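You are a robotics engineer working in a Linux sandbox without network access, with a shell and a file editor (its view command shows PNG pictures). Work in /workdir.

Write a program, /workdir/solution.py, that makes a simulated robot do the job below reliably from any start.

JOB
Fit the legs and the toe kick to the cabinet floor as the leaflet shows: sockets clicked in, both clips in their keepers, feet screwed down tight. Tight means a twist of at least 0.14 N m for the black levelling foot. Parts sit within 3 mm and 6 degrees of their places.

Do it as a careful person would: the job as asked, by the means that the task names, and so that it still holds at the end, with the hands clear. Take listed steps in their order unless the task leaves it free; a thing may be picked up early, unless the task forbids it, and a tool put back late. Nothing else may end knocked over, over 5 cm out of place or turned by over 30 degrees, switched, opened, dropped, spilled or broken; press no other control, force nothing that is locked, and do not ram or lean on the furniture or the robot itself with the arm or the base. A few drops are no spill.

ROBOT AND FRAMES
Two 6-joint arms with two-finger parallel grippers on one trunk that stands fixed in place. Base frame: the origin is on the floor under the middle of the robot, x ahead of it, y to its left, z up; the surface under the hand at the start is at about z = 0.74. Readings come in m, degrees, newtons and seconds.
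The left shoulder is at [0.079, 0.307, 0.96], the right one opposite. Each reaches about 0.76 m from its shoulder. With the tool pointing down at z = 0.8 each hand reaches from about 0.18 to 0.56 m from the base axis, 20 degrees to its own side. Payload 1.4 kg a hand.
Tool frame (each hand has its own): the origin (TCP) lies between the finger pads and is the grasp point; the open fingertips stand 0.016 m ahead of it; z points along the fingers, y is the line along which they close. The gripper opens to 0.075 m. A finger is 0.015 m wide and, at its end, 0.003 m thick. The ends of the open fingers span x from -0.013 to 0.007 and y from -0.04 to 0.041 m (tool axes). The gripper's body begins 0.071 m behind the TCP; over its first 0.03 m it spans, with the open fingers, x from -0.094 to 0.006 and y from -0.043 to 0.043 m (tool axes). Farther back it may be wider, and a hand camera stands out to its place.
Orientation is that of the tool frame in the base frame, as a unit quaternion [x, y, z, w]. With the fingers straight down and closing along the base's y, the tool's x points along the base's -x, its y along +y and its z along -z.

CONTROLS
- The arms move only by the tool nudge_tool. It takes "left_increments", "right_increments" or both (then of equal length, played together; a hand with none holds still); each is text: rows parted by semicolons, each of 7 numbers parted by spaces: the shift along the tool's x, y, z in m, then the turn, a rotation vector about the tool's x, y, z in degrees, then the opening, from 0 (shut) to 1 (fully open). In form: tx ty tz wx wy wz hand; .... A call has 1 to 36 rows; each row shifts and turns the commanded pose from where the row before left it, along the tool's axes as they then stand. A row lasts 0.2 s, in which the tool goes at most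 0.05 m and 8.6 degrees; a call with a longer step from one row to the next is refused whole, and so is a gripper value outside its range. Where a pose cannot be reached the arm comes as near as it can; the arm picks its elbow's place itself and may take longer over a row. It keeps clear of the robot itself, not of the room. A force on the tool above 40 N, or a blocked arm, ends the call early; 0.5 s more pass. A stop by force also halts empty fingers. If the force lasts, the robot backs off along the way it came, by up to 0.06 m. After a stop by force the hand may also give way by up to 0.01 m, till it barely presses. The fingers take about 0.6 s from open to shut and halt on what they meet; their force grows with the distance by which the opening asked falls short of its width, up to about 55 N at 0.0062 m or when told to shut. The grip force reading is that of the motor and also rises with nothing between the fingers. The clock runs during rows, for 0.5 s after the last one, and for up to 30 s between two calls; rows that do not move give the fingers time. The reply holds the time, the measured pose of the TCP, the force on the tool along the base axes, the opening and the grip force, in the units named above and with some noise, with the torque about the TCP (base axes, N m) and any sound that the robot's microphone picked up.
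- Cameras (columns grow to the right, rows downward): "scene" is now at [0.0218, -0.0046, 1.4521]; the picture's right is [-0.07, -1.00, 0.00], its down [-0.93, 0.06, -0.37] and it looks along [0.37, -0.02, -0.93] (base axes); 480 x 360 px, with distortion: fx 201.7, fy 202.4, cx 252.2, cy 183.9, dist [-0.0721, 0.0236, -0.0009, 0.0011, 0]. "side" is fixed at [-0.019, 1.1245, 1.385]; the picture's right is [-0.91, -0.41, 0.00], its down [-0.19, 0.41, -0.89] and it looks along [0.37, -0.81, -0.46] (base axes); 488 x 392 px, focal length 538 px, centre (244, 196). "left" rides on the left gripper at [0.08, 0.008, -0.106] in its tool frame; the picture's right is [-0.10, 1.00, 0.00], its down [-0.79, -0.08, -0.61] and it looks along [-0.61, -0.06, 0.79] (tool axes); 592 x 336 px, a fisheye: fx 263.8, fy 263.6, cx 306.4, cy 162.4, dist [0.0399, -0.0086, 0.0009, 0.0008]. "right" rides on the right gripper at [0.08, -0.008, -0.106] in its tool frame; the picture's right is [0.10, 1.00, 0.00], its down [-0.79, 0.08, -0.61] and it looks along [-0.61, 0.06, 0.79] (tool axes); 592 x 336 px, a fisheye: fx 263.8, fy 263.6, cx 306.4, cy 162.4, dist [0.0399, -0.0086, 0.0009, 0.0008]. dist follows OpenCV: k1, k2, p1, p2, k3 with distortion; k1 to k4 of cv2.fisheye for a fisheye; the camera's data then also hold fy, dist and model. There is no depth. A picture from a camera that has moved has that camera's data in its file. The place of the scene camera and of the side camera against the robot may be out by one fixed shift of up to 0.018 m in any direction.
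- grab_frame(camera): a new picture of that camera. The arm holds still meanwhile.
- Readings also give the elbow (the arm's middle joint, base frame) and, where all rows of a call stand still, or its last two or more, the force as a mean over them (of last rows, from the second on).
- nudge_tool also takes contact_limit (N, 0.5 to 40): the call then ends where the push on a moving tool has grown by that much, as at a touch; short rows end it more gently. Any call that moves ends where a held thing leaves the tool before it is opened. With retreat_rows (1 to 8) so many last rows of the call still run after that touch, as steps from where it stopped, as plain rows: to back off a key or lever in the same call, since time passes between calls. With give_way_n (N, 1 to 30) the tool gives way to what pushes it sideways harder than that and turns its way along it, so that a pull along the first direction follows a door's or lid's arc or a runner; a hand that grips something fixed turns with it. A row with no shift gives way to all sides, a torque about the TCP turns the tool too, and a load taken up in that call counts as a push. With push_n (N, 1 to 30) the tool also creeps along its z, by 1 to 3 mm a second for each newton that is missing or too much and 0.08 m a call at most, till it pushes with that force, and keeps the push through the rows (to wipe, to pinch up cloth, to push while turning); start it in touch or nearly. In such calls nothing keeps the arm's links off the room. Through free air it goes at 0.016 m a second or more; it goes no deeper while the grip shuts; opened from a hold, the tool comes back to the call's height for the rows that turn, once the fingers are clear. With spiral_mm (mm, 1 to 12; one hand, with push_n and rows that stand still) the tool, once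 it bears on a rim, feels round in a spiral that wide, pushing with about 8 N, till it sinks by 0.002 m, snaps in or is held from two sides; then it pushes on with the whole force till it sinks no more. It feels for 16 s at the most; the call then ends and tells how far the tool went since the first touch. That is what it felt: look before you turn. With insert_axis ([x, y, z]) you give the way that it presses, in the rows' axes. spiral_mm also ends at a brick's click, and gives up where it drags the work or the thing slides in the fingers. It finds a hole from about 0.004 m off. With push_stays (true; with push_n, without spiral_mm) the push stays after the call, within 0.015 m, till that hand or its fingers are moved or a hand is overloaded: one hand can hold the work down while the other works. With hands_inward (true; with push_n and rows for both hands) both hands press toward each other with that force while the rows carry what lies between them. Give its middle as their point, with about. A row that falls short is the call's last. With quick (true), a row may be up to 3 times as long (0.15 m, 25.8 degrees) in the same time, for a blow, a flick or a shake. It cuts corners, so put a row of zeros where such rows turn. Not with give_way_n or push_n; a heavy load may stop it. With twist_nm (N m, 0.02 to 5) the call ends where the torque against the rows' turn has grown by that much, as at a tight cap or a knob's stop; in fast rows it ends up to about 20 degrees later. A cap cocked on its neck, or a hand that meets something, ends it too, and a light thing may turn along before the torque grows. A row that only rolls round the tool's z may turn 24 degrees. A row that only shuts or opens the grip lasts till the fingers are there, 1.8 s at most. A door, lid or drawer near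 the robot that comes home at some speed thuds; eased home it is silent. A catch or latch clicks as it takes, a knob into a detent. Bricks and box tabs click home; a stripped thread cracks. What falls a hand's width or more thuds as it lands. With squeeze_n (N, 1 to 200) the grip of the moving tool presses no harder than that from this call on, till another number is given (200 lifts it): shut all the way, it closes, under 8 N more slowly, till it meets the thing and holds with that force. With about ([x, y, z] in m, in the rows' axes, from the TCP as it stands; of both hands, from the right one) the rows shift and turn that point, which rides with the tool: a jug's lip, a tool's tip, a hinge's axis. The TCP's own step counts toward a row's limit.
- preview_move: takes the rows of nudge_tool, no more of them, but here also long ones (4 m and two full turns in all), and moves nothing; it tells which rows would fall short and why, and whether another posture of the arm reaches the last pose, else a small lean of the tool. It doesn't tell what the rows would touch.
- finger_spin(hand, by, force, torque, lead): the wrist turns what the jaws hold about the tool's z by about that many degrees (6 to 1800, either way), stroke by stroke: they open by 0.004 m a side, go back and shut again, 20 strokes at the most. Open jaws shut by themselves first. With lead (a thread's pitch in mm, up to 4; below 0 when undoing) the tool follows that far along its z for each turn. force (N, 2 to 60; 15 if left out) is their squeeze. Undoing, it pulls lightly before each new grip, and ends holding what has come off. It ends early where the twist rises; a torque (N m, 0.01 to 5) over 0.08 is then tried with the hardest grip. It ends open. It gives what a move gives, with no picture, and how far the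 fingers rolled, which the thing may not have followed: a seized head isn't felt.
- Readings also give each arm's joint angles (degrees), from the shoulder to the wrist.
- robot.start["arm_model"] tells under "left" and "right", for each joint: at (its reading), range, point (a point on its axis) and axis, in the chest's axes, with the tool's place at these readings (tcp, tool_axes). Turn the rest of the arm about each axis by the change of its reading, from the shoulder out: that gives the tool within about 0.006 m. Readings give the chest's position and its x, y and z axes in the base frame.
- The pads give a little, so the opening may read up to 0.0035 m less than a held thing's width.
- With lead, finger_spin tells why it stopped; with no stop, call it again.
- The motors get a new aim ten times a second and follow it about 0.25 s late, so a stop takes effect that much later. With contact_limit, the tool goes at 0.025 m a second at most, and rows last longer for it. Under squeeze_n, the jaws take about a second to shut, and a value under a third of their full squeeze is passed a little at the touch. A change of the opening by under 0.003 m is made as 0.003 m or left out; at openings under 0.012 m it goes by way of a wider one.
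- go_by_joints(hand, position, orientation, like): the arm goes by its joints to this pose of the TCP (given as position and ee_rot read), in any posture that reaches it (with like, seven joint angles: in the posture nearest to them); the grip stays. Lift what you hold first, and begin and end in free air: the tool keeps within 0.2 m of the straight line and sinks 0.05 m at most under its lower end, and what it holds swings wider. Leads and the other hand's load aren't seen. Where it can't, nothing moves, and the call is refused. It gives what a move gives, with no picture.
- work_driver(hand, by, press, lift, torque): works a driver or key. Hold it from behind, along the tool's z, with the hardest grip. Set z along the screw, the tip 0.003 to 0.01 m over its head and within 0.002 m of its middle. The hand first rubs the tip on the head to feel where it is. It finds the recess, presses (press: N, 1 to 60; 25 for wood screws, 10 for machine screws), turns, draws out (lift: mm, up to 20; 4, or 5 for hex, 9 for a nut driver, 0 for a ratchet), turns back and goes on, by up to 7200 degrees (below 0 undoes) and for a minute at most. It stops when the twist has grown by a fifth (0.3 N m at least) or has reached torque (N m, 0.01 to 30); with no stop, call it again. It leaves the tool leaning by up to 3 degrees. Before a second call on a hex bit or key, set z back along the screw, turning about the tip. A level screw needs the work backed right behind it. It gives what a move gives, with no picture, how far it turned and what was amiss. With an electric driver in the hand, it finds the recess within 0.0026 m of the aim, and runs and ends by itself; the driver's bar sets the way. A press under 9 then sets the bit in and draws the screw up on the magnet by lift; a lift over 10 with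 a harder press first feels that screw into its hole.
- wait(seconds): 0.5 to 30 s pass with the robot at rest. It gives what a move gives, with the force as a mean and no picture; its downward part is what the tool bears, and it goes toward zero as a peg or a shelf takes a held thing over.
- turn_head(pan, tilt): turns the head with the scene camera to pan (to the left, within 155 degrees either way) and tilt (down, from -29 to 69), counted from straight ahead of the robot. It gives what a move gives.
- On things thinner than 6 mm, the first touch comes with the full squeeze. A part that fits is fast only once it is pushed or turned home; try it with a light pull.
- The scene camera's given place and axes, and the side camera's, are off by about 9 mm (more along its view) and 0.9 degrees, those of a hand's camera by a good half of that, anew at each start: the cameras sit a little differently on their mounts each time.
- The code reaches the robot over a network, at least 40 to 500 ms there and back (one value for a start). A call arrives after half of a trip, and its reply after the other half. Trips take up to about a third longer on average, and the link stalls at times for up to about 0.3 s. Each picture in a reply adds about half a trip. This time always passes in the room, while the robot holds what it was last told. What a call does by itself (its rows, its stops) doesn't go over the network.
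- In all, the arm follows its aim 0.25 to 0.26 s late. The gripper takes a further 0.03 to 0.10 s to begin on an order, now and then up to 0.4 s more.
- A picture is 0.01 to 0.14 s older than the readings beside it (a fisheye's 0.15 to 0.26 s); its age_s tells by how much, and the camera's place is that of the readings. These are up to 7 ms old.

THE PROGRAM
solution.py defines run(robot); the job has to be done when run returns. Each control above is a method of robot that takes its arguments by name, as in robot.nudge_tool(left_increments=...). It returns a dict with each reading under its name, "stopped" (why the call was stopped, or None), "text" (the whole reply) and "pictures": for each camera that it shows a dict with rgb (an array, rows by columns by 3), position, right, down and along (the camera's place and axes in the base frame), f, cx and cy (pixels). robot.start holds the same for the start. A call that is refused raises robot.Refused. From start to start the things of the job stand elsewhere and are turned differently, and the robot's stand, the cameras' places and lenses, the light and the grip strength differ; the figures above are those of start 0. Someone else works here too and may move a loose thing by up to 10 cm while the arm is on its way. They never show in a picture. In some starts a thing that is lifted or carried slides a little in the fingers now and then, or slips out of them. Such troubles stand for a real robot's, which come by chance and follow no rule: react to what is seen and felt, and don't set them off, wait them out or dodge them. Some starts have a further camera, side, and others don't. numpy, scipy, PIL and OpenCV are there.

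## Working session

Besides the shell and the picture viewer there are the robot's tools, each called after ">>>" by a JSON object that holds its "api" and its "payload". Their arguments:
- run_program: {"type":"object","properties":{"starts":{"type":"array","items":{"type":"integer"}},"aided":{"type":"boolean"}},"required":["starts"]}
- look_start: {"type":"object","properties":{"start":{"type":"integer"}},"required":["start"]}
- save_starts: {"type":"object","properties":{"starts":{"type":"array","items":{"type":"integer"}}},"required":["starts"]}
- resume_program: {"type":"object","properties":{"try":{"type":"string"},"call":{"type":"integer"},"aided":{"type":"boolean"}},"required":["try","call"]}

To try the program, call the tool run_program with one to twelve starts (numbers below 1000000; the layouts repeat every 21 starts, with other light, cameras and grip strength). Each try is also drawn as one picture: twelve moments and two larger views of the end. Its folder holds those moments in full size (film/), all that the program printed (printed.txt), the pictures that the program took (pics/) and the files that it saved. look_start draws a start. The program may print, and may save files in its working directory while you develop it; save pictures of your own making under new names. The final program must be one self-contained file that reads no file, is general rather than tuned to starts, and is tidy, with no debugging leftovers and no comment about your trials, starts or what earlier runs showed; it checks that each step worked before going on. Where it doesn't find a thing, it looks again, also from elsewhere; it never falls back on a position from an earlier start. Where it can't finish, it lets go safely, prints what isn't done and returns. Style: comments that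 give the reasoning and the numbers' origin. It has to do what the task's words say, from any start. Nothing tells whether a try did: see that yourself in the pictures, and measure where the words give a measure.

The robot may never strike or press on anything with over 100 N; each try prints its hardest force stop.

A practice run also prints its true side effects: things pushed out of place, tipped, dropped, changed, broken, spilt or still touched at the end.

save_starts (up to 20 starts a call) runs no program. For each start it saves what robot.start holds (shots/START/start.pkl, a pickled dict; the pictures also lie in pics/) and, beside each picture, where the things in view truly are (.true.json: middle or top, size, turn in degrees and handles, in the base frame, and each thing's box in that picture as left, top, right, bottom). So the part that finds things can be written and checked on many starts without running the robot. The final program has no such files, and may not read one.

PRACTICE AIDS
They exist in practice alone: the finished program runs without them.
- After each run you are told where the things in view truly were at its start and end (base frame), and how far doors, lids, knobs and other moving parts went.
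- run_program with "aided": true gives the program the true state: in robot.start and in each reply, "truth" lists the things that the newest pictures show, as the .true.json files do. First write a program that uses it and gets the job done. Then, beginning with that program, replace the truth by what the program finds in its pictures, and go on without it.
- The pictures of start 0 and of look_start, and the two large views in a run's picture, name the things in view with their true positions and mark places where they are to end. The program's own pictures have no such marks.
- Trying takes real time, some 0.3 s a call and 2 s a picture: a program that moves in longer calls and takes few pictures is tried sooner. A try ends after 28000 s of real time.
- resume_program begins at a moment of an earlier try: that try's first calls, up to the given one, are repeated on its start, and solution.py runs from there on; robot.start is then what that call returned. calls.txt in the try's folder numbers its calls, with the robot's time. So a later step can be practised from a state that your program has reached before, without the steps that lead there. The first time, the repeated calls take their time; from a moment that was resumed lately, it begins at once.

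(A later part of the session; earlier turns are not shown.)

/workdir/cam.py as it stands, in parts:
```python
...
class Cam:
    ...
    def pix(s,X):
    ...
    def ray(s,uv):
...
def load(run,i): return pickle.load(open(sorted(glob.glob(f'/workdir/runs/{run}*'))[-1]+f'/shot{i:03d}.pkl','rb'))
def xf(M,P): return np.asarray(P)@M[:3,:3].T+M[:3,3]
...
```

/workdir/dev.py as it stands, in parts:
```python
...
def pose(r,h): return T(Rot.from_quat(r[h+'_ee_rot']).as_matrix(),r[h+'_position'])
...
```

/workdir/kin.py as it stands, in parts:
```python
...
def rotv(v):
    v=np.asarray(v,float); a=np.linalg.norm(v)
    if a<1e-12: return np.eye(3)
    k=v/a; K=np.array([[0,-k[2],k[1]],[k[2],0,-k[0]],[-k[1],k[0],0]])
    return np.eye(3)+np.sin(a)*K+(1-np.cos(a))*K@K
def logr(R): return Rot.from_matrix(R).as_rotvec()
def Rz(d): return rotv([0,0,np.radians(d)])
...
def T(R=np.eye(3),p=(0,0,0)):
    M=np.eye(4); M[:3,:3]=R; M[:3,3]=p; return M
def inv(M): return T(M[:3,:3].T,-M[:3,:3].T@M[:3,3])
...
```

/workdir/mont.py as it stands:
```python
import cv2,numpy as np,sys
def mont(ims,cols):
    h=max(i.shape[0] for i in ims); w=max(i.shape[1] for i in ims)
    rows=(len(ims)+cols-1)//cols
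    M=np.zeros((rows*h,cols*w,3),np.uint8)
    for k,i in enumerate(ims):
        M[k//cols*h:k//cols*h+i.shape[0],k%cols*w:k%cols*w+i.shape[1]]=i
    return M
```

```bash
cd /workdir; ls -ld --time-style=full-iso runs/00[789]*/{solution.py,printed.txt}; tail -32 runs/007*/printed.txt | cut -c1-250
```

```text
-rw-r--r-- 1 agent agent 10046 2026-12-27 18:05:15.009980042 +0000 runs/007_start0/printed.txt
-rw-r--r-- 1 agent agent  1801 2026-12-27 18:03:42.040804166 +0000 runs/007_start0/solution.py
-rw-r--r-- 1 agent agent 10098 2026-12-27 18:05:10.688681691 +0000 runs/007_start14/printed.txt
-rw-r--r-- 1 agent agent  1801 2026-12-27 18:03:43.018108185 +0000 runs/007_start14/solution.py
-rw-r--r-- 1 agent agent 14724 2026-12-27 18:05:48.764933516 +0000 runs/007_start3/printed.txt
-rw-r--r-- 1 agent agent  1801 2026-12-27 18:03:42.453720451 +0000 runs/007_start3/solution.pytail: option used in invalid context -- 3
```

```bash
cd /workdir; python3 - <<'E'
from cam import *
from mont import mont
# material colours in log features over many starts (head camera + hand cameras), sampled via true places
import json
def feat(rgb):
    l=np.log(rgb.astype(float)+8); return np.stack([l.mean(-1),l[...,0]-l[...,1],l[...,2]-l[...,1]],-1)
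np.set_printoptions(precision=2,suppress=True,linewidth=200)
d=load('006',21); im=d['pic']['rgb'][::-1,::-1]
def s(x,y,im=im): return im[y-1:y+2,x-1:x+2].reshape(-1,3).mean(0)
for n,(x,y) in dict(mat=(400,290),wood=(300,100),woodside=(300,265),brown=(250,222),band=(300,187),grey=(492,160),blue=(465,135),black=(415,235),finger=(170,100),finger2=(205,100)).items(): print(n,s(x,y),feat(s(x,y)))
for run,i in (('006',9),('004',13),('004',4),('007_start14',30),('007_start14',5)):
    d=load(run,i); im=d['pic']['rgb']; print(run,i,im.shape, d['pic']['f'],d['pic']['cx'],d['pic']['cy'],d['pic']['dist'],d['pic']['age_s'])
d=load('006',4); im=d['pic']['rgb'][::-1,::-1]
print(im[212:232,300].T)
d=load('004',4); im=d['pic']['rgb'][::-1,::-1]
print(im[262:282,290].T)
ims=[]
for st in (0,3,7,14,18,20):
    S=pickle.load(open(f'shots/{st}/start.pkl','rb'))
    print(st,[(c,p['rgb'].shape[:2],p['f'],p['cx'],p['cy']) for c,p in S['pictures'].items()])
for st in (3,0,14):
    for i in (5,12,30):
        im=load(f'007_start{st}',i)['pic']['rgb'][::-1,::-1,::-1]; ims.append(im)
cv2.imwrite('tmp/a.png',mont(ims,3))
E
```

```text
mat [42.11 49.56 41.78] [ 3.96 -0.14 -0.15]
wood [137.44 112.22  78.56] [ 4.74  0.19 -0.33]
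woodside [69.11 56.67 40.67] [ 4.13  0.18 -0.28]
brown [28.22 21.89 21.22] [ 3.45  0.19 -0.02]
band [8.33 6.56 4.56] [ 2.67  0.12 -0.15]
grey [61.89 61.89 61.22] [ 4.24  0.   -0.01]
blue [22.33 34.89 55.89] [ 3.78 -0.35  0.4 ]
black [18.22 17.67 16.78] [ 3.24  0.02 -0.04]
finger [34.22 32.89 32.44] [ 3.72  0.03 -0.01]
finger2 [27.44 25.   20.  ] [ 3.47  0.07 -0.16]
006 9 (336, 592, 3) 263.8 306.4 162.4 [ 0.04 -0.01  0.    0.  ] 0.184
004 13 (336, 592, 3) 263.8 306.4 162.4 [ 0.04 -0.01  0.    0.  ] 0.179
004 4 (336, 592, 3) 263.8 306.4 162.4 [ 0.04 -0.01  0.    0.  ] 0.203
007_start14 30 (336, 592, 3) 263.8 306.4 162.4 [ 0.04 -0.01  0.    0.  ] 0.228
007_start14 5 (336, 592, 3) 263.8 306.4 162.4 [ 0.04 -0.01  0.    0.  ] 0.183
[[ 32  30  30  32  32  30  30  69 112 114 113 112 113 114 115 116 118 119 120 117]
 [ 29  30  29  28  29  27  23  55  93  91  88  88  89  91  92  93  95  97  99  97]
 [ 28  29  27  27  27  23  15  40  69  64  61  59  60  63  64  64  65  68  69  66]]
[[ 45  45  43  44  47  47  44  42  42  67 118 170 191 189 189 189 188 189 187 188]
 [ 43  45  43  42  45  45  43  41  37  55 100 143 158 156 155 155 154 154 153 154]
 [ 45  45  44  42  46  46  42  38  31  40  71 102 110 104 103 102 102 102 101 103]]
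0 [('scene', (360, 480), 201.7, 252.2, 183.9), ('right', (336, 592), 263.8, 306.4, 162.4), ('left', (336, 592), 263.8, 306.4, 162.4), ('side', (392, 488), 538.5, 244.0, 196.0)]
3 [('scene', (360, 480), 235.3, 252.2, 183.9), ('right', (336, 592), 263.8, 306.4, 162.4), ('left', (336, 592), 263.8, 306.4, 162.4), ('side', (392, 488), 538.5, 244.0, 196.0)]
7 [('scene', (360, 480), 226.9, 252.2, 183.9), ('right', (336, 592), 263.8, 306.4, 162.4), ('left', (336, 592), 263.8, 306.4, 162.4), ('side', (392, 488), 538.5, 244.0, 196.0)]
14 [('scene', (360, 480), 269.0, 252.2, 183.9), ('right', (336, 592), 263.8, 306.4, 162.4), ('left', (336, 592), 263.8, 306.4, 162.4), ('side', (392, 488), 527.0, 244.0, 196.0)]
18 [('scene', (360, 480), 202.1, 252.2, 183.9), ('right', (336, 592), 263.8, 306.4, 162.4), ('left', (336, 592), 263.8, 306.4, 162.4), ('side', (392, 488), 518.4, 244.0, 196.0)]
20 [('scene', (360, 480), 238.9, 252.2, 183.9), ('right', (336, 592), 263.8, 306.4, 162.4), ('left', (336, 592), 263.8, 306.4, 162.4), ('side', (392, 488), 416.4, 244.0, 196.0)]
```

View /workdir/tmp/a.png

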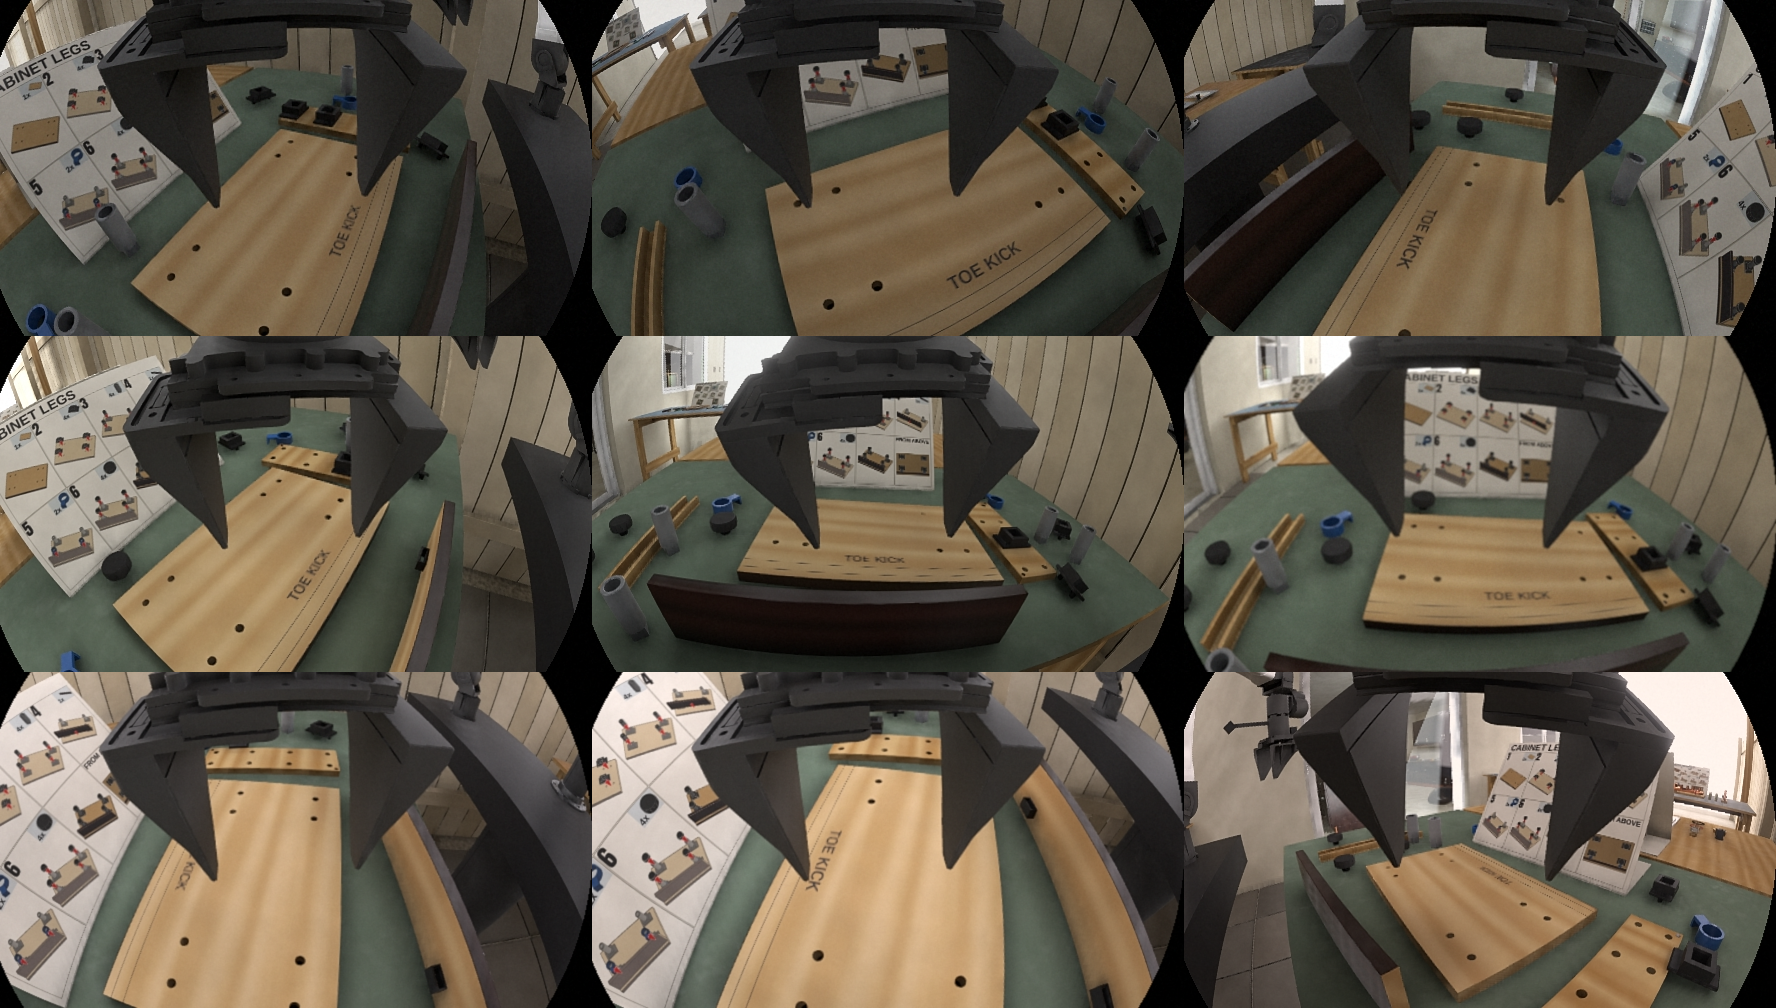

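```bash
cd /workdir; cat > vis.py <<'E'
import numpy as np, cv2
from scipy.spatial import ConvexHull
from kin import *
from cam import Cam, xf
def unit(v): return v/(np.linalg.norm(v,axis=-1,keepdims=True)+1e-12)
def twist(d): return T(rotv(d[3:]),d[:3])
def untwist(M): return np.r_[M[:3,3],logr(M[:3,:3])]
def adjoint(M):
    R=M[:3,:3]; A=np.zeros((6,6)); A[:3,:3]=A[3:,3:]=R; A[:3,3:]=np.cross(M[:3,3],R.T).T; return A
MAT,WOOD,BLACK,GREY,BLUE,BROWN,FINGER,ROOM=range(8)
TONE=np.array([[0,-.16,-.13],[.6,.2,-.36],[-.7,0,0],[.2,0,.02],[-.15,-.42,.45],[-.6,.2,0],[-.4,0,0],[.3,0,-.1]])
CHROMA=np.array([1,2.5,2.0])
class Convex:
    def __init__(s,pts,stuff,edges=True):
        pts=np.asarray(pts,float); h=ConvexHull(pts); eq=h.equations; s.stuff=stuff; s.pts=pts
        s.planes=eq[np.unique(eq.round(5)+0.,axis=0,return_index=True)[1]]
        s.lines=[pts[np.intersect1d(h.simplices[i],h.simplices[j])] for i in range(len(eq)) for j in h.neighbors[i] if i<j and eq[i,:3]@eq[j,:3]<0.97] if edges else []
    def hit(s,o,d):
        den=d@s.planes[:,:3].T; den=np.where(np.abs(den)<1e-9,1e-9,den); t=-(s.planes[:,:3]@o+s.planes[:,3])/den
        near=np.where(den<0,t,-np.inf); k=near.argmax(1); t0=near.max(1)
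        return np.where((t0<np.where(den>0,t,np.inf).min(1))&(t0>0),t0,np.inf),s.planes[k,:3]
    def edges(s,o,step): return [line(a,b,step) for a,b in s.lines]
def line(a,b,step):
    n=max(1,int(np.linalg.norm(b-a)/step)); return a+np.outer((np.arange(n)+.5)/n,b-a),np.tile(unit(b-a),(n,1))
def circle(c,r,step,u=np.array([1.,0,0]),v=np.array([0,1.,0])):
    n=max(10,int(2*np.pi*r/step)); a=np.arange(n)[:,None]*2*np.pi/n
    return c+r*(np.cos(a)*u+np.sin(a)*v),np.cos(a)*v-np.sin(a)*u
def box(x,y,z,stuff,edges=True): return Convex([[a,b,c] for a in x for b in y for c in z],stuff,edges)
class Tube:
    def __init__(s,xy,r,z,stuff,bore=0.,rims=(0,1)):
        s.c=np.array([*xy,0.]); s.r=r; s.z=z; s.stuff=stuff; s.bore=bore; s.rims=rims
        s.pts=np.array([s.c+[a,b,c] for a in(-r,r) for b in(-r,r) for c in z])
    def hit(s,o,d):
        o=o-s.c; a=d[:,0]**2+d[:,1]**2+1e-12; b=d[:,:2]@o[:2]; c=o[:2]@o[:2]
        tz=((s.z[1] if o[2]>s.z[1] else s.z[0])-o[2])/(d[:,2]+1e-12); rr=np.hypot(o[0]+tz*d[:,0],o[1]+tz*d[:,1])
        t=np.where((tz>0)&(rr<=s.r)&(rr>=s.bore),tz,np.inf); n=np.tile([0,0,np.sign(o[2]-s.z[1])],(len(d),1))
        for r,side in ((s.r,-1),(s.bore,1))[:1+(s.bore>0)]:
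            disc=b*b-a*(c-r*r); tw=(-b+side*np.sqrt(np.maximum(disc,0)))/a; p=o+tw[:,None]*d
            m=(disc>0)&(tw>0)&(tw<t)&(p[:,2]>=s.z[0])&(p[:,2]<=s.z[1]); t=np.where(m,tw,t); n[m]=-side*p[m]*[1,1,0]/r
        return t,n
    def edges(s,o,step):
        out=[circle(s.c+[0,0,s.z[k]],s.r,step) for k in s.rims]
        if s.bore: out.append(circle(s.c+[0,0,s.z[1]],s.bore,step))
        v=(o-s.c)[:2]; dist=np.linalg.norm(v)
        if dist>s.r and s.z[1]-s.z[0]>step:
            for a in np.arctan2(v[1],v[0])+np.array([1,-1])*np.arccos(s.r/dist):
                p=s.c+[s.r*np.cos(a),s.r*np.sin(a),0]; out.append(line(p+[0,0,s.z[0]],p+[0,0,s.z[1]],step))
        return out
class Ball:
    def __init__(s,c,r,stuff): s.c=np.array(c,float); s.r=r; s.stuff=stuff; s.pts=np.array([s.c-r,s.c+r])
    def hit(s,o,d):
        o=o-s.c; b=d@o; disc=b*b-(o@o-s.r**2); t=-b-np.sqrt(np.maximum(disc,0))
        return np.where((disc>0)&(t>0),t,np.inf),(o+t[:,None]*d)/s.r
    def edges(s,o,step):
        w=unit(o-s.c); u=unit(np.cross(w,[0.01,0.02,1])); return [circle(s.c,s.r,step,u,np.cross(w,u))]
class Shape:
    def __init__(s,solids):
        s.solids=solids; p=np.vstack([k.pts for k in solids]); s.mid=(p.min(0)+p.max(0))/2; s.radius=np.linalg.norm(p-s.mid,axis=1).max()
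def cast(bodies,d,table=None):
    """bodies: (shape, pose in camera). table: pose of table plane in the camera."""
    t=np.full(len(d),9.); stuff=np.full(len(d),ROOM); who=np.full(len(d),-1); nrm=-d.copy()
    if table is not None:
        up=table[:3,2]; tt=(table[:3,3]@up)/(d@up-1e-12); m=(tt>0)&(tt<1.3); t[m]=tt[m]; stuff[m]=MAT; nrm[m]=up
    for i,(shape,X) in enumerate(bodies):
        c=xf(X,shape.mid); idx=np.flatnonzero(c@c-np.maximum(d@c,0)**2<shape.radius**2)
        if not len(idx): continue
        R=X[:3,:3]; o=-R.T@X[:3,3]; dl=d[idx]@R
        for k in shape.solids:
            tk,nk=k.hit(o,dl); m=tk<t[idx]
            if m.any(): j=idx[m]; t[j]=tk[m]; stuff[j]=k.stuff; who[j]=i; nrm[j]=nk[m]@R.T
    return t,stuff,who,nrm
def lookup(img,uv):
    sh=uv.shape[:-1]; uv=uv.reshape(-1,2).astype(np.float32); n=len(uv); w=1024; pad=-n%w
    uv=np.vstack([uv,np.zeros((pad,2),np.float32)]).reshape(-1,w,2)
    out=cv2.remap(img,uv,None,cv2.INTER_LINEAR,borderMode=cv2.BORDER_REPLICATE)
    return out.reshape((-1,)+img.shape[2:])[:n].reshape(sh+img.shape[2:])
class View(Cam):
    def __init__(s,p):
        super().__init__(p); s.img=s.rgb.astype(np.float32); l=np.log(cv2.GaussianBlur(s.img,(0,0),0.6)+8)
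        s.tone=(np.stack([l.mean(-1),l[...,0]-l[...,1],l[...,2]-l[...,1]],-1)*CHROMA).astype(np.float32); s._soft={}
        s.size=np.array(s.rgb.shape[1::-1])
    def soft(s,sig):
        if sig not in s._soft: s._soft[sig]=cv2.GaussianBlur(s.tone,(0,0),sig) if sig>0.7 else s.tone
        return s._soft[sig]
    def inside(s,uv,margin=4):
        m=np.all((uv>margin)&(uv<s.size-1-margin),-1)
        return m&(np.linalg.norm(uv-s.c,axis=-1)<285) if s.model=='fisheye' else m
class Outline:
    """The edges of a shape that a camera should see."""
    def __init__(s,view,shape,X,others=(),table=None,gap=2.0,clear=1.0):
        R=X[:3,:3]; o=-R.T@X[:3,3]; step=max(gap*np.linalg.norm(xf(X,shape.mid))/view.f[0],shape.radius/70)
        runs=[e for k in shape.solids for e in k.edges(o,step)]
        P=np.vstack([e[0] for e in runs]); D=np.vstack([e[1] for e in runs]); run=np.repeat(np.arange(len(runs)),[len(e[0]) for e in runs])
        C=xf(X,P); uv=view.pix(C); m=view.inside(uv)&(C[:,2]>0.02); P,D,run,C,uv=P[m],D[m],run[m],C[m],uv[m]
        along=view.pix(C+1e-4*D@R.T)-uv; w=np.minimum(np.linalg.norm(along,axis=1)*step/1e-4/2,2.); n=unit(along)[:,::-1]*[1,-1]
        dist=np.linalg.norm(C,axis=1); bodies=[(shape,X),*others]
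        N=len(P); t,stuff,who,nrm=[a.reshape((2,N)+a.shape[1:]) for a in cast(bodies,view.ray(np.vstack([uv+.25*n,uv-.25*n])),table)]
        px=dist/view.f[0]
        seen=(t.min(0)>dist-4*px)&((who==0)&(np.abs(t-dist)<6*px)).any(0)
        same=stuff[0]==stuff[1]; flat=(nrm[0]*nrm[1]).sum(-1)>0.9
        seen&=~(same&flat&(np.abs(t[0]-t[1])<0.004))
        if clear>0.3 and others:
            idx=np.flatnonzero(seen); u=unit(along[idx]); ring=np.vstack([uv[idx]+clear*v for v in (n[idx],-n[idx],u,-u)])
            t2=cast(others,view.ray(ring))[0].reshape(4,-1).min(0); seen[idx]&=t2>dist[idx]-0.004
        expect=(TONE[stuff[0]]-TONE[stuff[1]])*CHROMA
        s.signed=(~same&(np.linalg.norm(expect,axis=1)>0.4)&~((stuff==ROOM).any(0)&(stuff==GREY).any(0)))[seen]
        s.expect=unit(expect)[seen]; s.P=P[seen]; s.n=n[seen]; s.uv=uv[seen]; s.run=run[seen]; s.stuff=stuff[:,seen]
        s.w=(w*np.where(same|(stuff==FINGER).any(0)&(stuff==BLACK).any(0),0.4,1))[seen]
        C=C[seen]; G=np.stack([(view.pix(C+1e-5*R[:,k])-s.uv)/1e-5 for k in range(3)],-1)
        s.J=np.concatenate([G,np.cross(s.P[:,None],G)],-1)
    def evidence(s,g):
        size=np.linalg.norm(g,axis=-1); along=(g*s.expect).sum(-1)
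        return np.where(s.signed,np.clip(1.5*along-0.5*size,0,None),size)
def root(C):
    w,V=np.linalg.eigh(C); return V*np.sqrt(np.maximum(w,0))
def search(view,ol,S,sig,rng,tries=600):
    """Random search in the prior (factor S) on a blurred picture; returns z and score."""
    keep=np.arange(len(ol.P))[::max(1,len(ol.P)//160)]; img=view.soft(sig)
    uv,n,J,w,ex,sg=ol.uv[keep],ol.n[keep],ol.J[keep]@S,ol.w[keep],ol.expect[keep],ol.signed[keep]
    def score(z):
        p=uv+np.einsum('nik,hk->hni',J,z); g=lookup(img,p+sig*n)-lookup(img,p-sig*n)
        size=np.linalg.norm(g,axis=-1); e=np.where(sg,np.clip(1.5*(g*ex).sum(-1)-0.5*size,0,None),size)
        return (e/(e+0.25))@w/w.sum()-0.004*(z*z).sum(1)
    return score
def fit(view,shape,X0,cov,others=(),table=None,seed=0,rounds=3,clear=2.0,coarse=True):
    rng=np.random.default_rng(seed); S=root(cov); z=np.zeros(6); X=X0
    ol=Outline(view,shape,X,others,table,clear=clear)
    if len(ol.P)<12: return None
    if coarse:
        Jn=np.einsum('ni,nik->nk',ol.n,ol.J@S); A=Jn.T@(Jn*ol.w[:,None])/ol.w.sum(); spread=np.sqrt(np.linalg.eigvalsh(A)[-1])
        reach=1.3*spread
        while reach>1.0:
            sig=float(np.clip(np.round(reach/4*2)/2,1,4)); sc=search(view,ol,S,sig,rng)
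            w,V=np.linalg.eigh(A); scale=np.minimum(1.2,reach/np.sqrt(np.maximum(w,1e-9)))*np.where(np.sqrt(np.maximum(w,0))<sig/2,0.0,1)
            cand=np.vstack([np.zeros(6),rng.normal(size=(900 if reach>spread else 300,6))*scale@V.T])
            val=sc(cand)+0.004*(cand*cand).sum(1)-0.004*((cand+z)**2).sum(1)
            top=np.argsort(-val)[:6]; best=cand[top[0]]
            more=np.vstack([cand[top],np.repeat(cand[top],40,0)+rng.normal(size=(240,6))*np.minimum(scale,sig/np.sqrt(np.maximum(w,1e-9)))@V.T])
            val=sc(more)+0.004*(more*more).sum(1)-0.004*((more+z)**2).sum(1)
            z=z+more[val.argmax()]; X=X0@twist(S@z); reach/=2.5
            ol=Outline(view,shape,X,others,table,clear=clear)
            if len(ol.P)<12: return None
    for k in range(rounds):
        if k: ol=Outline(view,shape,X,others,table,clear=clear)
        if len(ol.P)<12: return None
        off,strength=snap(view,ol,2.5 if k==0 else 1.75)
        Jn=np.einsum('ni,nik->nk',ol.n,ol.J); JS=Jn@S; dz=np.zeros(6)
        for c in (1.5,1.0,0.7,0.7):
            res=off-JS@dz; w=ol.w*strength/(1+(res/c)**2)**2/0.8**2
            dz=np.linalg.solve(JS.T@(JS*w[:,None])+np.eye(6),JS.T@(w*off)-z)
        z=z+dz; X=X0@twist(S@z)
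    res=off-JS@dz; good=strength*np.exp(-0.5*(res/0.8)**2)
    return dict(X=X,info=Jn.T@(Jn*w[:,None]),quality=good@ol.w/ol.w.sum(),support=good@ol.w,z=z,ol=ol,res=res,w=w,off=off)
def snap(view,ol,reach):
    s=np.arange(-reach-1,reach+1.01,0.25); t=ol.n[:,::-1]*[1,-1]
    base=ol.uv[:,None]+s[:,None]*ol.n[:,None]
    def profile(img): return sum(lookup(img,base+k*t[:,None]) for k in (-1,0,1))/3
    p=profile(view.tone); g=p[:,8:]-p[:,:-8]; s=s[4:-4]
    e=ol.evidence(g.transpose(1,0,2)).T
    peak=np.zeros_like(e,bool); peak[:,1:-1]=(e[:,1:-1]>=e[:,:-2])&(e[:,1:-1]>e[:,2:])
    val=np.where(peak,e/(e+0.15)*np.exp(-0.5*(s/reach)**2),0); k=val.argmax(1); i=np.arange(len(k))
    # refine on plain pixel values: the logarithm pulls an edge toward its dark side
    q=profile(view.img); h=q[:,8:]-q[:,:-8]; m=(h*unit(h[i,k])[:,None]).sum(-1)
    near=np.abs(s-s[k][:,None])<=1.01; top=np.where(near,m,0).max(1,keepdims=True); wt=np.where(near,np.clip(m-0.7*top,0,None),0)+1e-9
    return (wt*s).sum(1)/wt.sum(1),np.where(val[i,k]>0,e[i,k]**2/(e[i,k]**2+0.12**2),0)
def draw(view,ols,scale=2,crop=None,gamma=0.7):
    im=(255*(view.rgb[:,:,::-1]/255.)**gamma).astype('uint8'); im=cv2.resize(im,None,fx=scale,fy=scale,interpolation=cv2.INTER_CUBIC)
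    for ol in ols:
        for p,sg in zip(ol.uv,ol.signed):
            x,y=np.round((p+.5)*scale-.5).astype(int); cv2.circle(im,(x,y),0 if scale<4 else 1,(0,0,255) if sg else (0,255,255),-1)
    if crop is not None: x0,y0,x1,y1=[max(0,int(v*scale)) for v in crop]; im=im[y0:y1,x0:x1]
    return np.ascontiguousarray(im[::-1,::-1] if view.model=='fisheye' else im)
def sigma(t,r): return np.diag(np.r_[np.broadcast_to(t,3)/1000,np.radians(np.broadcast_to(r,3))]**2)
def moved(cov,X):
    """cov of a twist in frame A, as cov of the twist of a body that has pose X in A."""
    A=adjoint(inv(X)); return A@cov@A.T
E
cat > shapes.py <<'E'
from vis import *
def mm(*v): return np.array(v)/1000
def panel_shape(hx=130,hs=25,y1=80,y2=-45,r=5):
    return Shape([box(mm(-190,190),mm(-119.5,120),mm(-18,0),WOOD),box(mm(-190,190),mm(-120,-119.5),mm(-18,-0.05),BLACK)]+
      [Tube(mm(sx*hx+k*hs,y),r/1000,mm(-1,0.05),BLACK,rims=(1,)) for sx in(-1,1) for k in(-1,1) for y in(y1,y2)])
def finger_shape(s):
    return Shape([Convex(mm([4,0,16],[-3,0,16],[4,3*s,16],[-3,3*s,16],[6,0,-71],[-75,0,-71],[6,22*s,-71],[-75,22*s,-71]),FINGER)])
FING={s:finger_shape(s) for s in (1,-1)}
BODY=Shape([box(mm(-94,6),mm(-50,50),mm(-130,-66),FINGER,False)])
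def hand_bodies(CT,width): return [(FING[s],CT@T(p=[0,s*width/2,0])) for s in(1,-1)]+[(BODY,CT)]
E
cat > t1.py <<'E'
from shapes import *
from cam import load
from dev import pose
from mont import mont
ims=[]
for st,i in ((3,5),(0,30),(14,5),(0,5)):
    d=load(f'007_start{st}',i); v=View(d['pic']); CT=inv(v.M)@pose(d['read'],d['cam'])
    if len(ims)<3: print(inv(CT).round(4))
    B=hand_bodies(CT,0.075); ims.append(draw(v,[Outline(v,b[0],b[1],[o for o in B if o is not b]) for b in B[:2]],2,(80,100,520,336)))
cv2.imwrite('tmp/a.png',mont(ims,2))
E
python3 t1.py
```

```text
[[-0.0986 -0.7869 -0.6091  0.0795]
 [ 0.9951 -0.0792 -0.0588  0.0086]
 [-0.002  -0.6119  0.7909 -0.1064]
 [ 0.      0.      0.      1.    ]]
[[ 0.0985 -0.7867 -0.6095  0.0782]
 [ 0.9951  0.077   0.0614 -0.0078]
 [-0.0014 -0.6126  0.7904 -0.1062]
 [ 0.      0.      0.      1.    ]]
[[-0.0981 -0.7869 -0.6092  0.0804]
 [ 0.9952 -0.0773 -0.0603  0.0087]
 [ 0.0004 -0.6122  0.7907 -0.1062]
 [ 0.      0.      0.      1.    ]]
```

View /workdir/tmp/a.png

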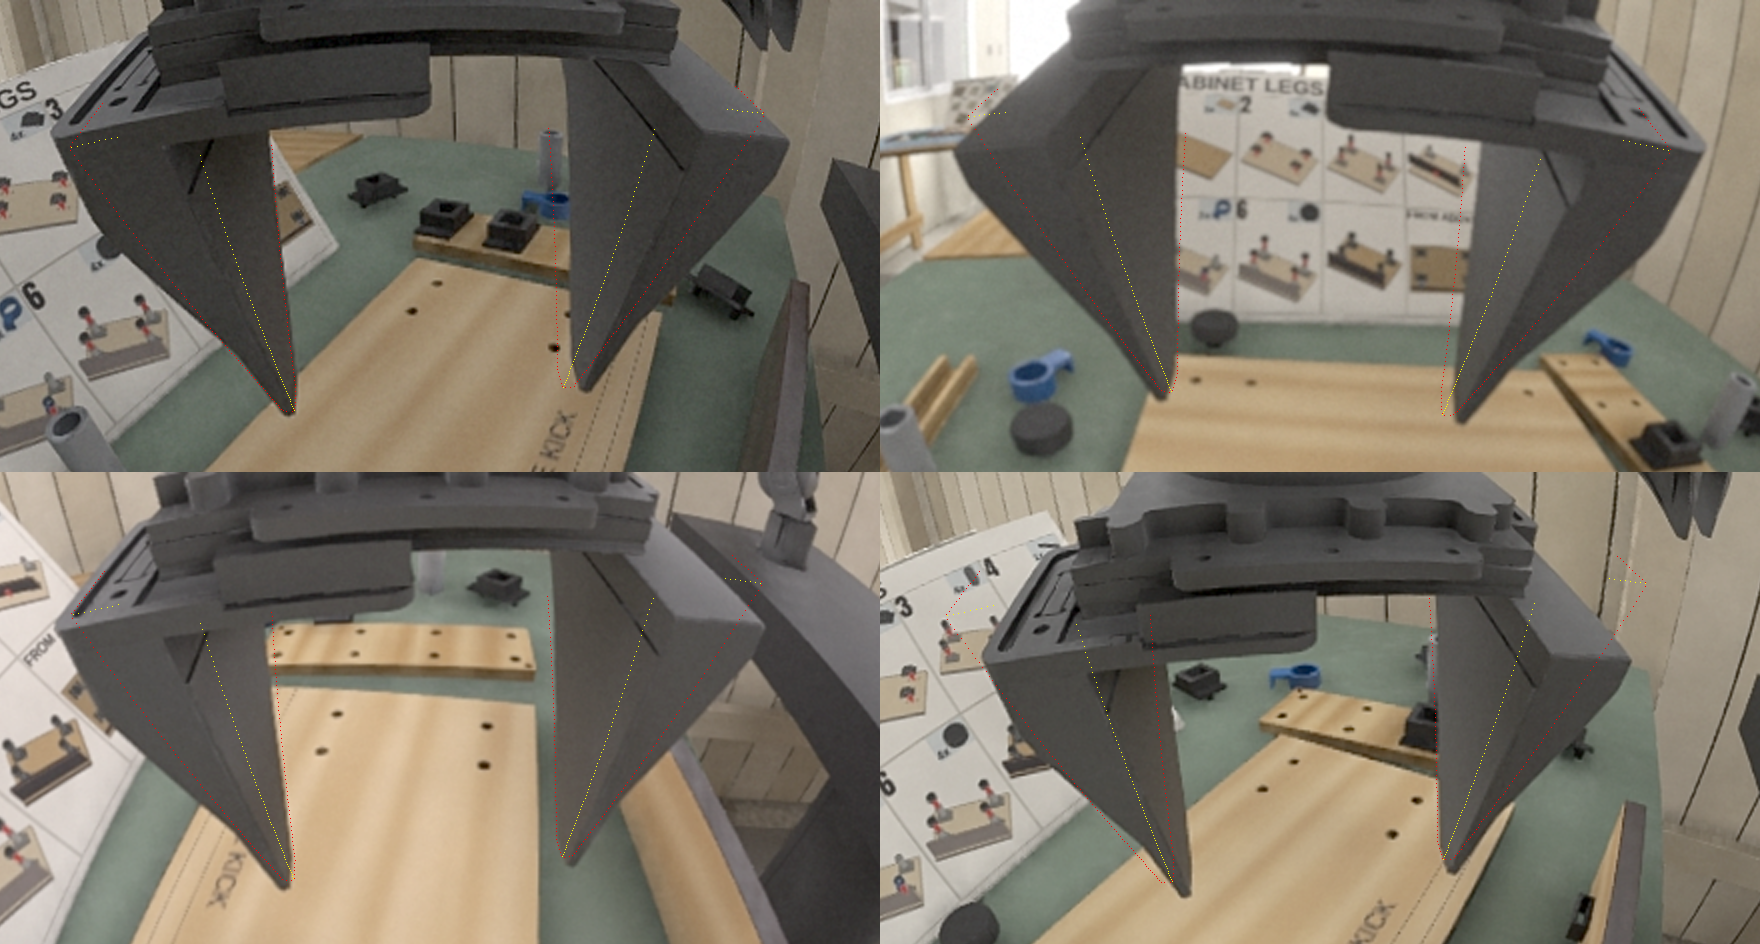

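```bash
cd /workdir; cat > t2.py <<'E'
from shapes import *
from cam import load
from dev import pose
from mont import mont
import time,pickle
np.set_printoptions(precision=2,suppress=True,linewidth=200)
PAN={3:T(Rz(-90),[0.46,0.04,0.758]),0:T(Rz(-95),[0.513,-0.071,0.758]),14:T(Rz(85),[0.525,0.102,0.758])}
sh=panel_shape(); out=[]; ims=[]; t0=time.time()
for st in PAN:
  for i in range(1,45):
    d=load(f'007_start{st}',i); v=View(d['pic']); CT=inv(v.M)@pose(d['read'],d['cam'])
    B=hand_bodies(CT,0.075); X0=inv(v.M)@PAN[st]
    best=None
    for seed in range(2):
        r=fit(v,sh,X0,moved(sigma(8,3),X0),B,X0@T(p=[0,0,-0.018]),seed=seed,rounds=4,clear=10)
        if r and (best is None or r['support']>best['support']): best=r
    r=best
    if r is None: continue
    Mt=PAN[st]@inv(r['X']); e=untwist(inv(v.M)@Mt)
    out.append((st,i,r,Mt)); 
    if i%6==0: print(st,i,'q %.2f'%r['quality'],int(r['support']),e[:3]*1000,np.degrees(e[3:]),'rms',np.sqrt((r['w']*r['res']**2).sum()/r['w'].sum()).round(2))
    if i in(6,30): ims.append(draw(v,[r['ol']],1.55))
print(time.time()-t0, np.sort([o[2]['quality'] for o in out]))
cv2.imwrite('tmp/a.png',mont(ims,2)); pickle.dump(out,open('tmp/cal.pkl','wb'))
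E
OMP_NUM_THREADS=1 python3 t2.py
```

```text
3 6 q 0.89 804 [ -2.78 -13.15   8.19] [-4.76 -0.    0.01] rms 0.16
3 12 q 0.76 415 [-8.17 -8.36  8.48] [-4.07  2.02  1.79] rms 0.13
3 18 q 0.89 558 [-11.83  -6.57  12.57] [-3.95  1.98  1.72] rms 0.18
3 24 q 0.87 479 [ 3.39 -0.77  2.57] [ 1.3  -1.12 -0.12] rms 0.19
3 30 q 0.74 343 [4.36 0.91 5.55] [ 2.04 -0.12  0.6 ] rms 0.11
3 36 q 0.88 445 [ 3.53 -2.09  3.98] [ 1.03 -1.25 -0.56] rms 0.18
3 42 q 0.87 521 [ 1.61 -1.64  2.63] [ 0.97 -1.7  -0.5 ] rms 0.18
0 6 q 0.91 422 [-4.97 -1.5  -6.18] [-2.43  1.8  -1.17] rms 0.16
0 12 q 0.91 388 [-3.84 -2.88 -9.92] [-2.14  0.69 -2.47] rms 0.19
0 18 q 0.66 281 [-6.55  4.13 -8.51] [-1.12  2.99  0.04] rms 0.12
0 24 q 0.84 462 [ 6.4  -8.58  4.31] [-3.6   2.5   1.55] rms 0.25
0 30 q 0.77 542 [11.74 -7.51 -0.46] [-2.46  2.43  2.42] rms 0.3
0 36 q 0.76 605 [ 8.73 -7.16  0.94] [-3.11  2.29  2.04] rms 0.3
0 42 q 0.81 524 [  5.89 -10.16   3.26] [-3.44  3.14  1.82] rms 0.25
14 6 q 0.82 475 [ 1.84 -1.52  0.77] [-0.79 -0.1   1.11] rms 0.19
14 12 q 0.74 372 [0.25 3.61 3.15] [0.21 0.37 1.07] rms 0.12
14 18 q 0.81 394 [-2.38 -0.25  0.92] [-0.15  0.37  1.48] rms 0.18
14 24 q 0.76 381 [-1.64 -2.67  9.01] [-1.17  2.54 -3.82] rms 0.17
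14 30 q 0.83 390 [-1.   -1.87  7.39] [-1.3   2.45 -4.1 ] rms 0.2
14 36 q 0.81 347 [ 4.27  2.11 10.48] [-1.02  2.46 -4.24] rms 0.18
14 42 q 0.84 438 [-3.87 -4.7   8.2 ] [-1.17  3.11 -3.17] rms 0.19
25.715637683868408 [0.55 0.64 0.66 0.66 0.67 0.67 0.68 0.68 0.69 0.69 0.69 0.69 0.7  0.71 0.71 0.71 0.71 0.71 0.73 0.73 0.73 0.73 0.73 0.73 0.73 0.73 0.74 0.74 0.74 0.74 0.75 0.75 0.75 0.75 0.75 0.75 0.75 0.75 0.75
 0.76 0.76 0.76 0.76 0.76 0.76 0.76 0.76 0.76 0.76 0.76 0.77 0.77 0.77 0.77 0.78 0.78 0.79 0.79 0.79 0.8  0.8  0.8  0.8  0.8  0.8  0.8  0.8  0.8  0.8  0.81 0.81 0.81 0.81 0.81 0.81 0.81 0.82 0.82
 0.82 0.82 0.82 0.82 0.82 0.82 0.82 0.82 0.82 0.83 0.83 0.83 0.83 0.84 0.84 0.84 0.84 0.84 0.84 0.84 0.85 0.85 0.86 0.86 0.86 0.86 0.87 0.87 0.87 0.87 0.87 0.88 0.88 0.88 0.88 0.88 0.89 0.89 0.89
 0.89 0.89 0.9  0.9  0.9  0.9  0.91 0.91 0.91 0.91 0.91 0.92 0.92 0.92 0.92]
```

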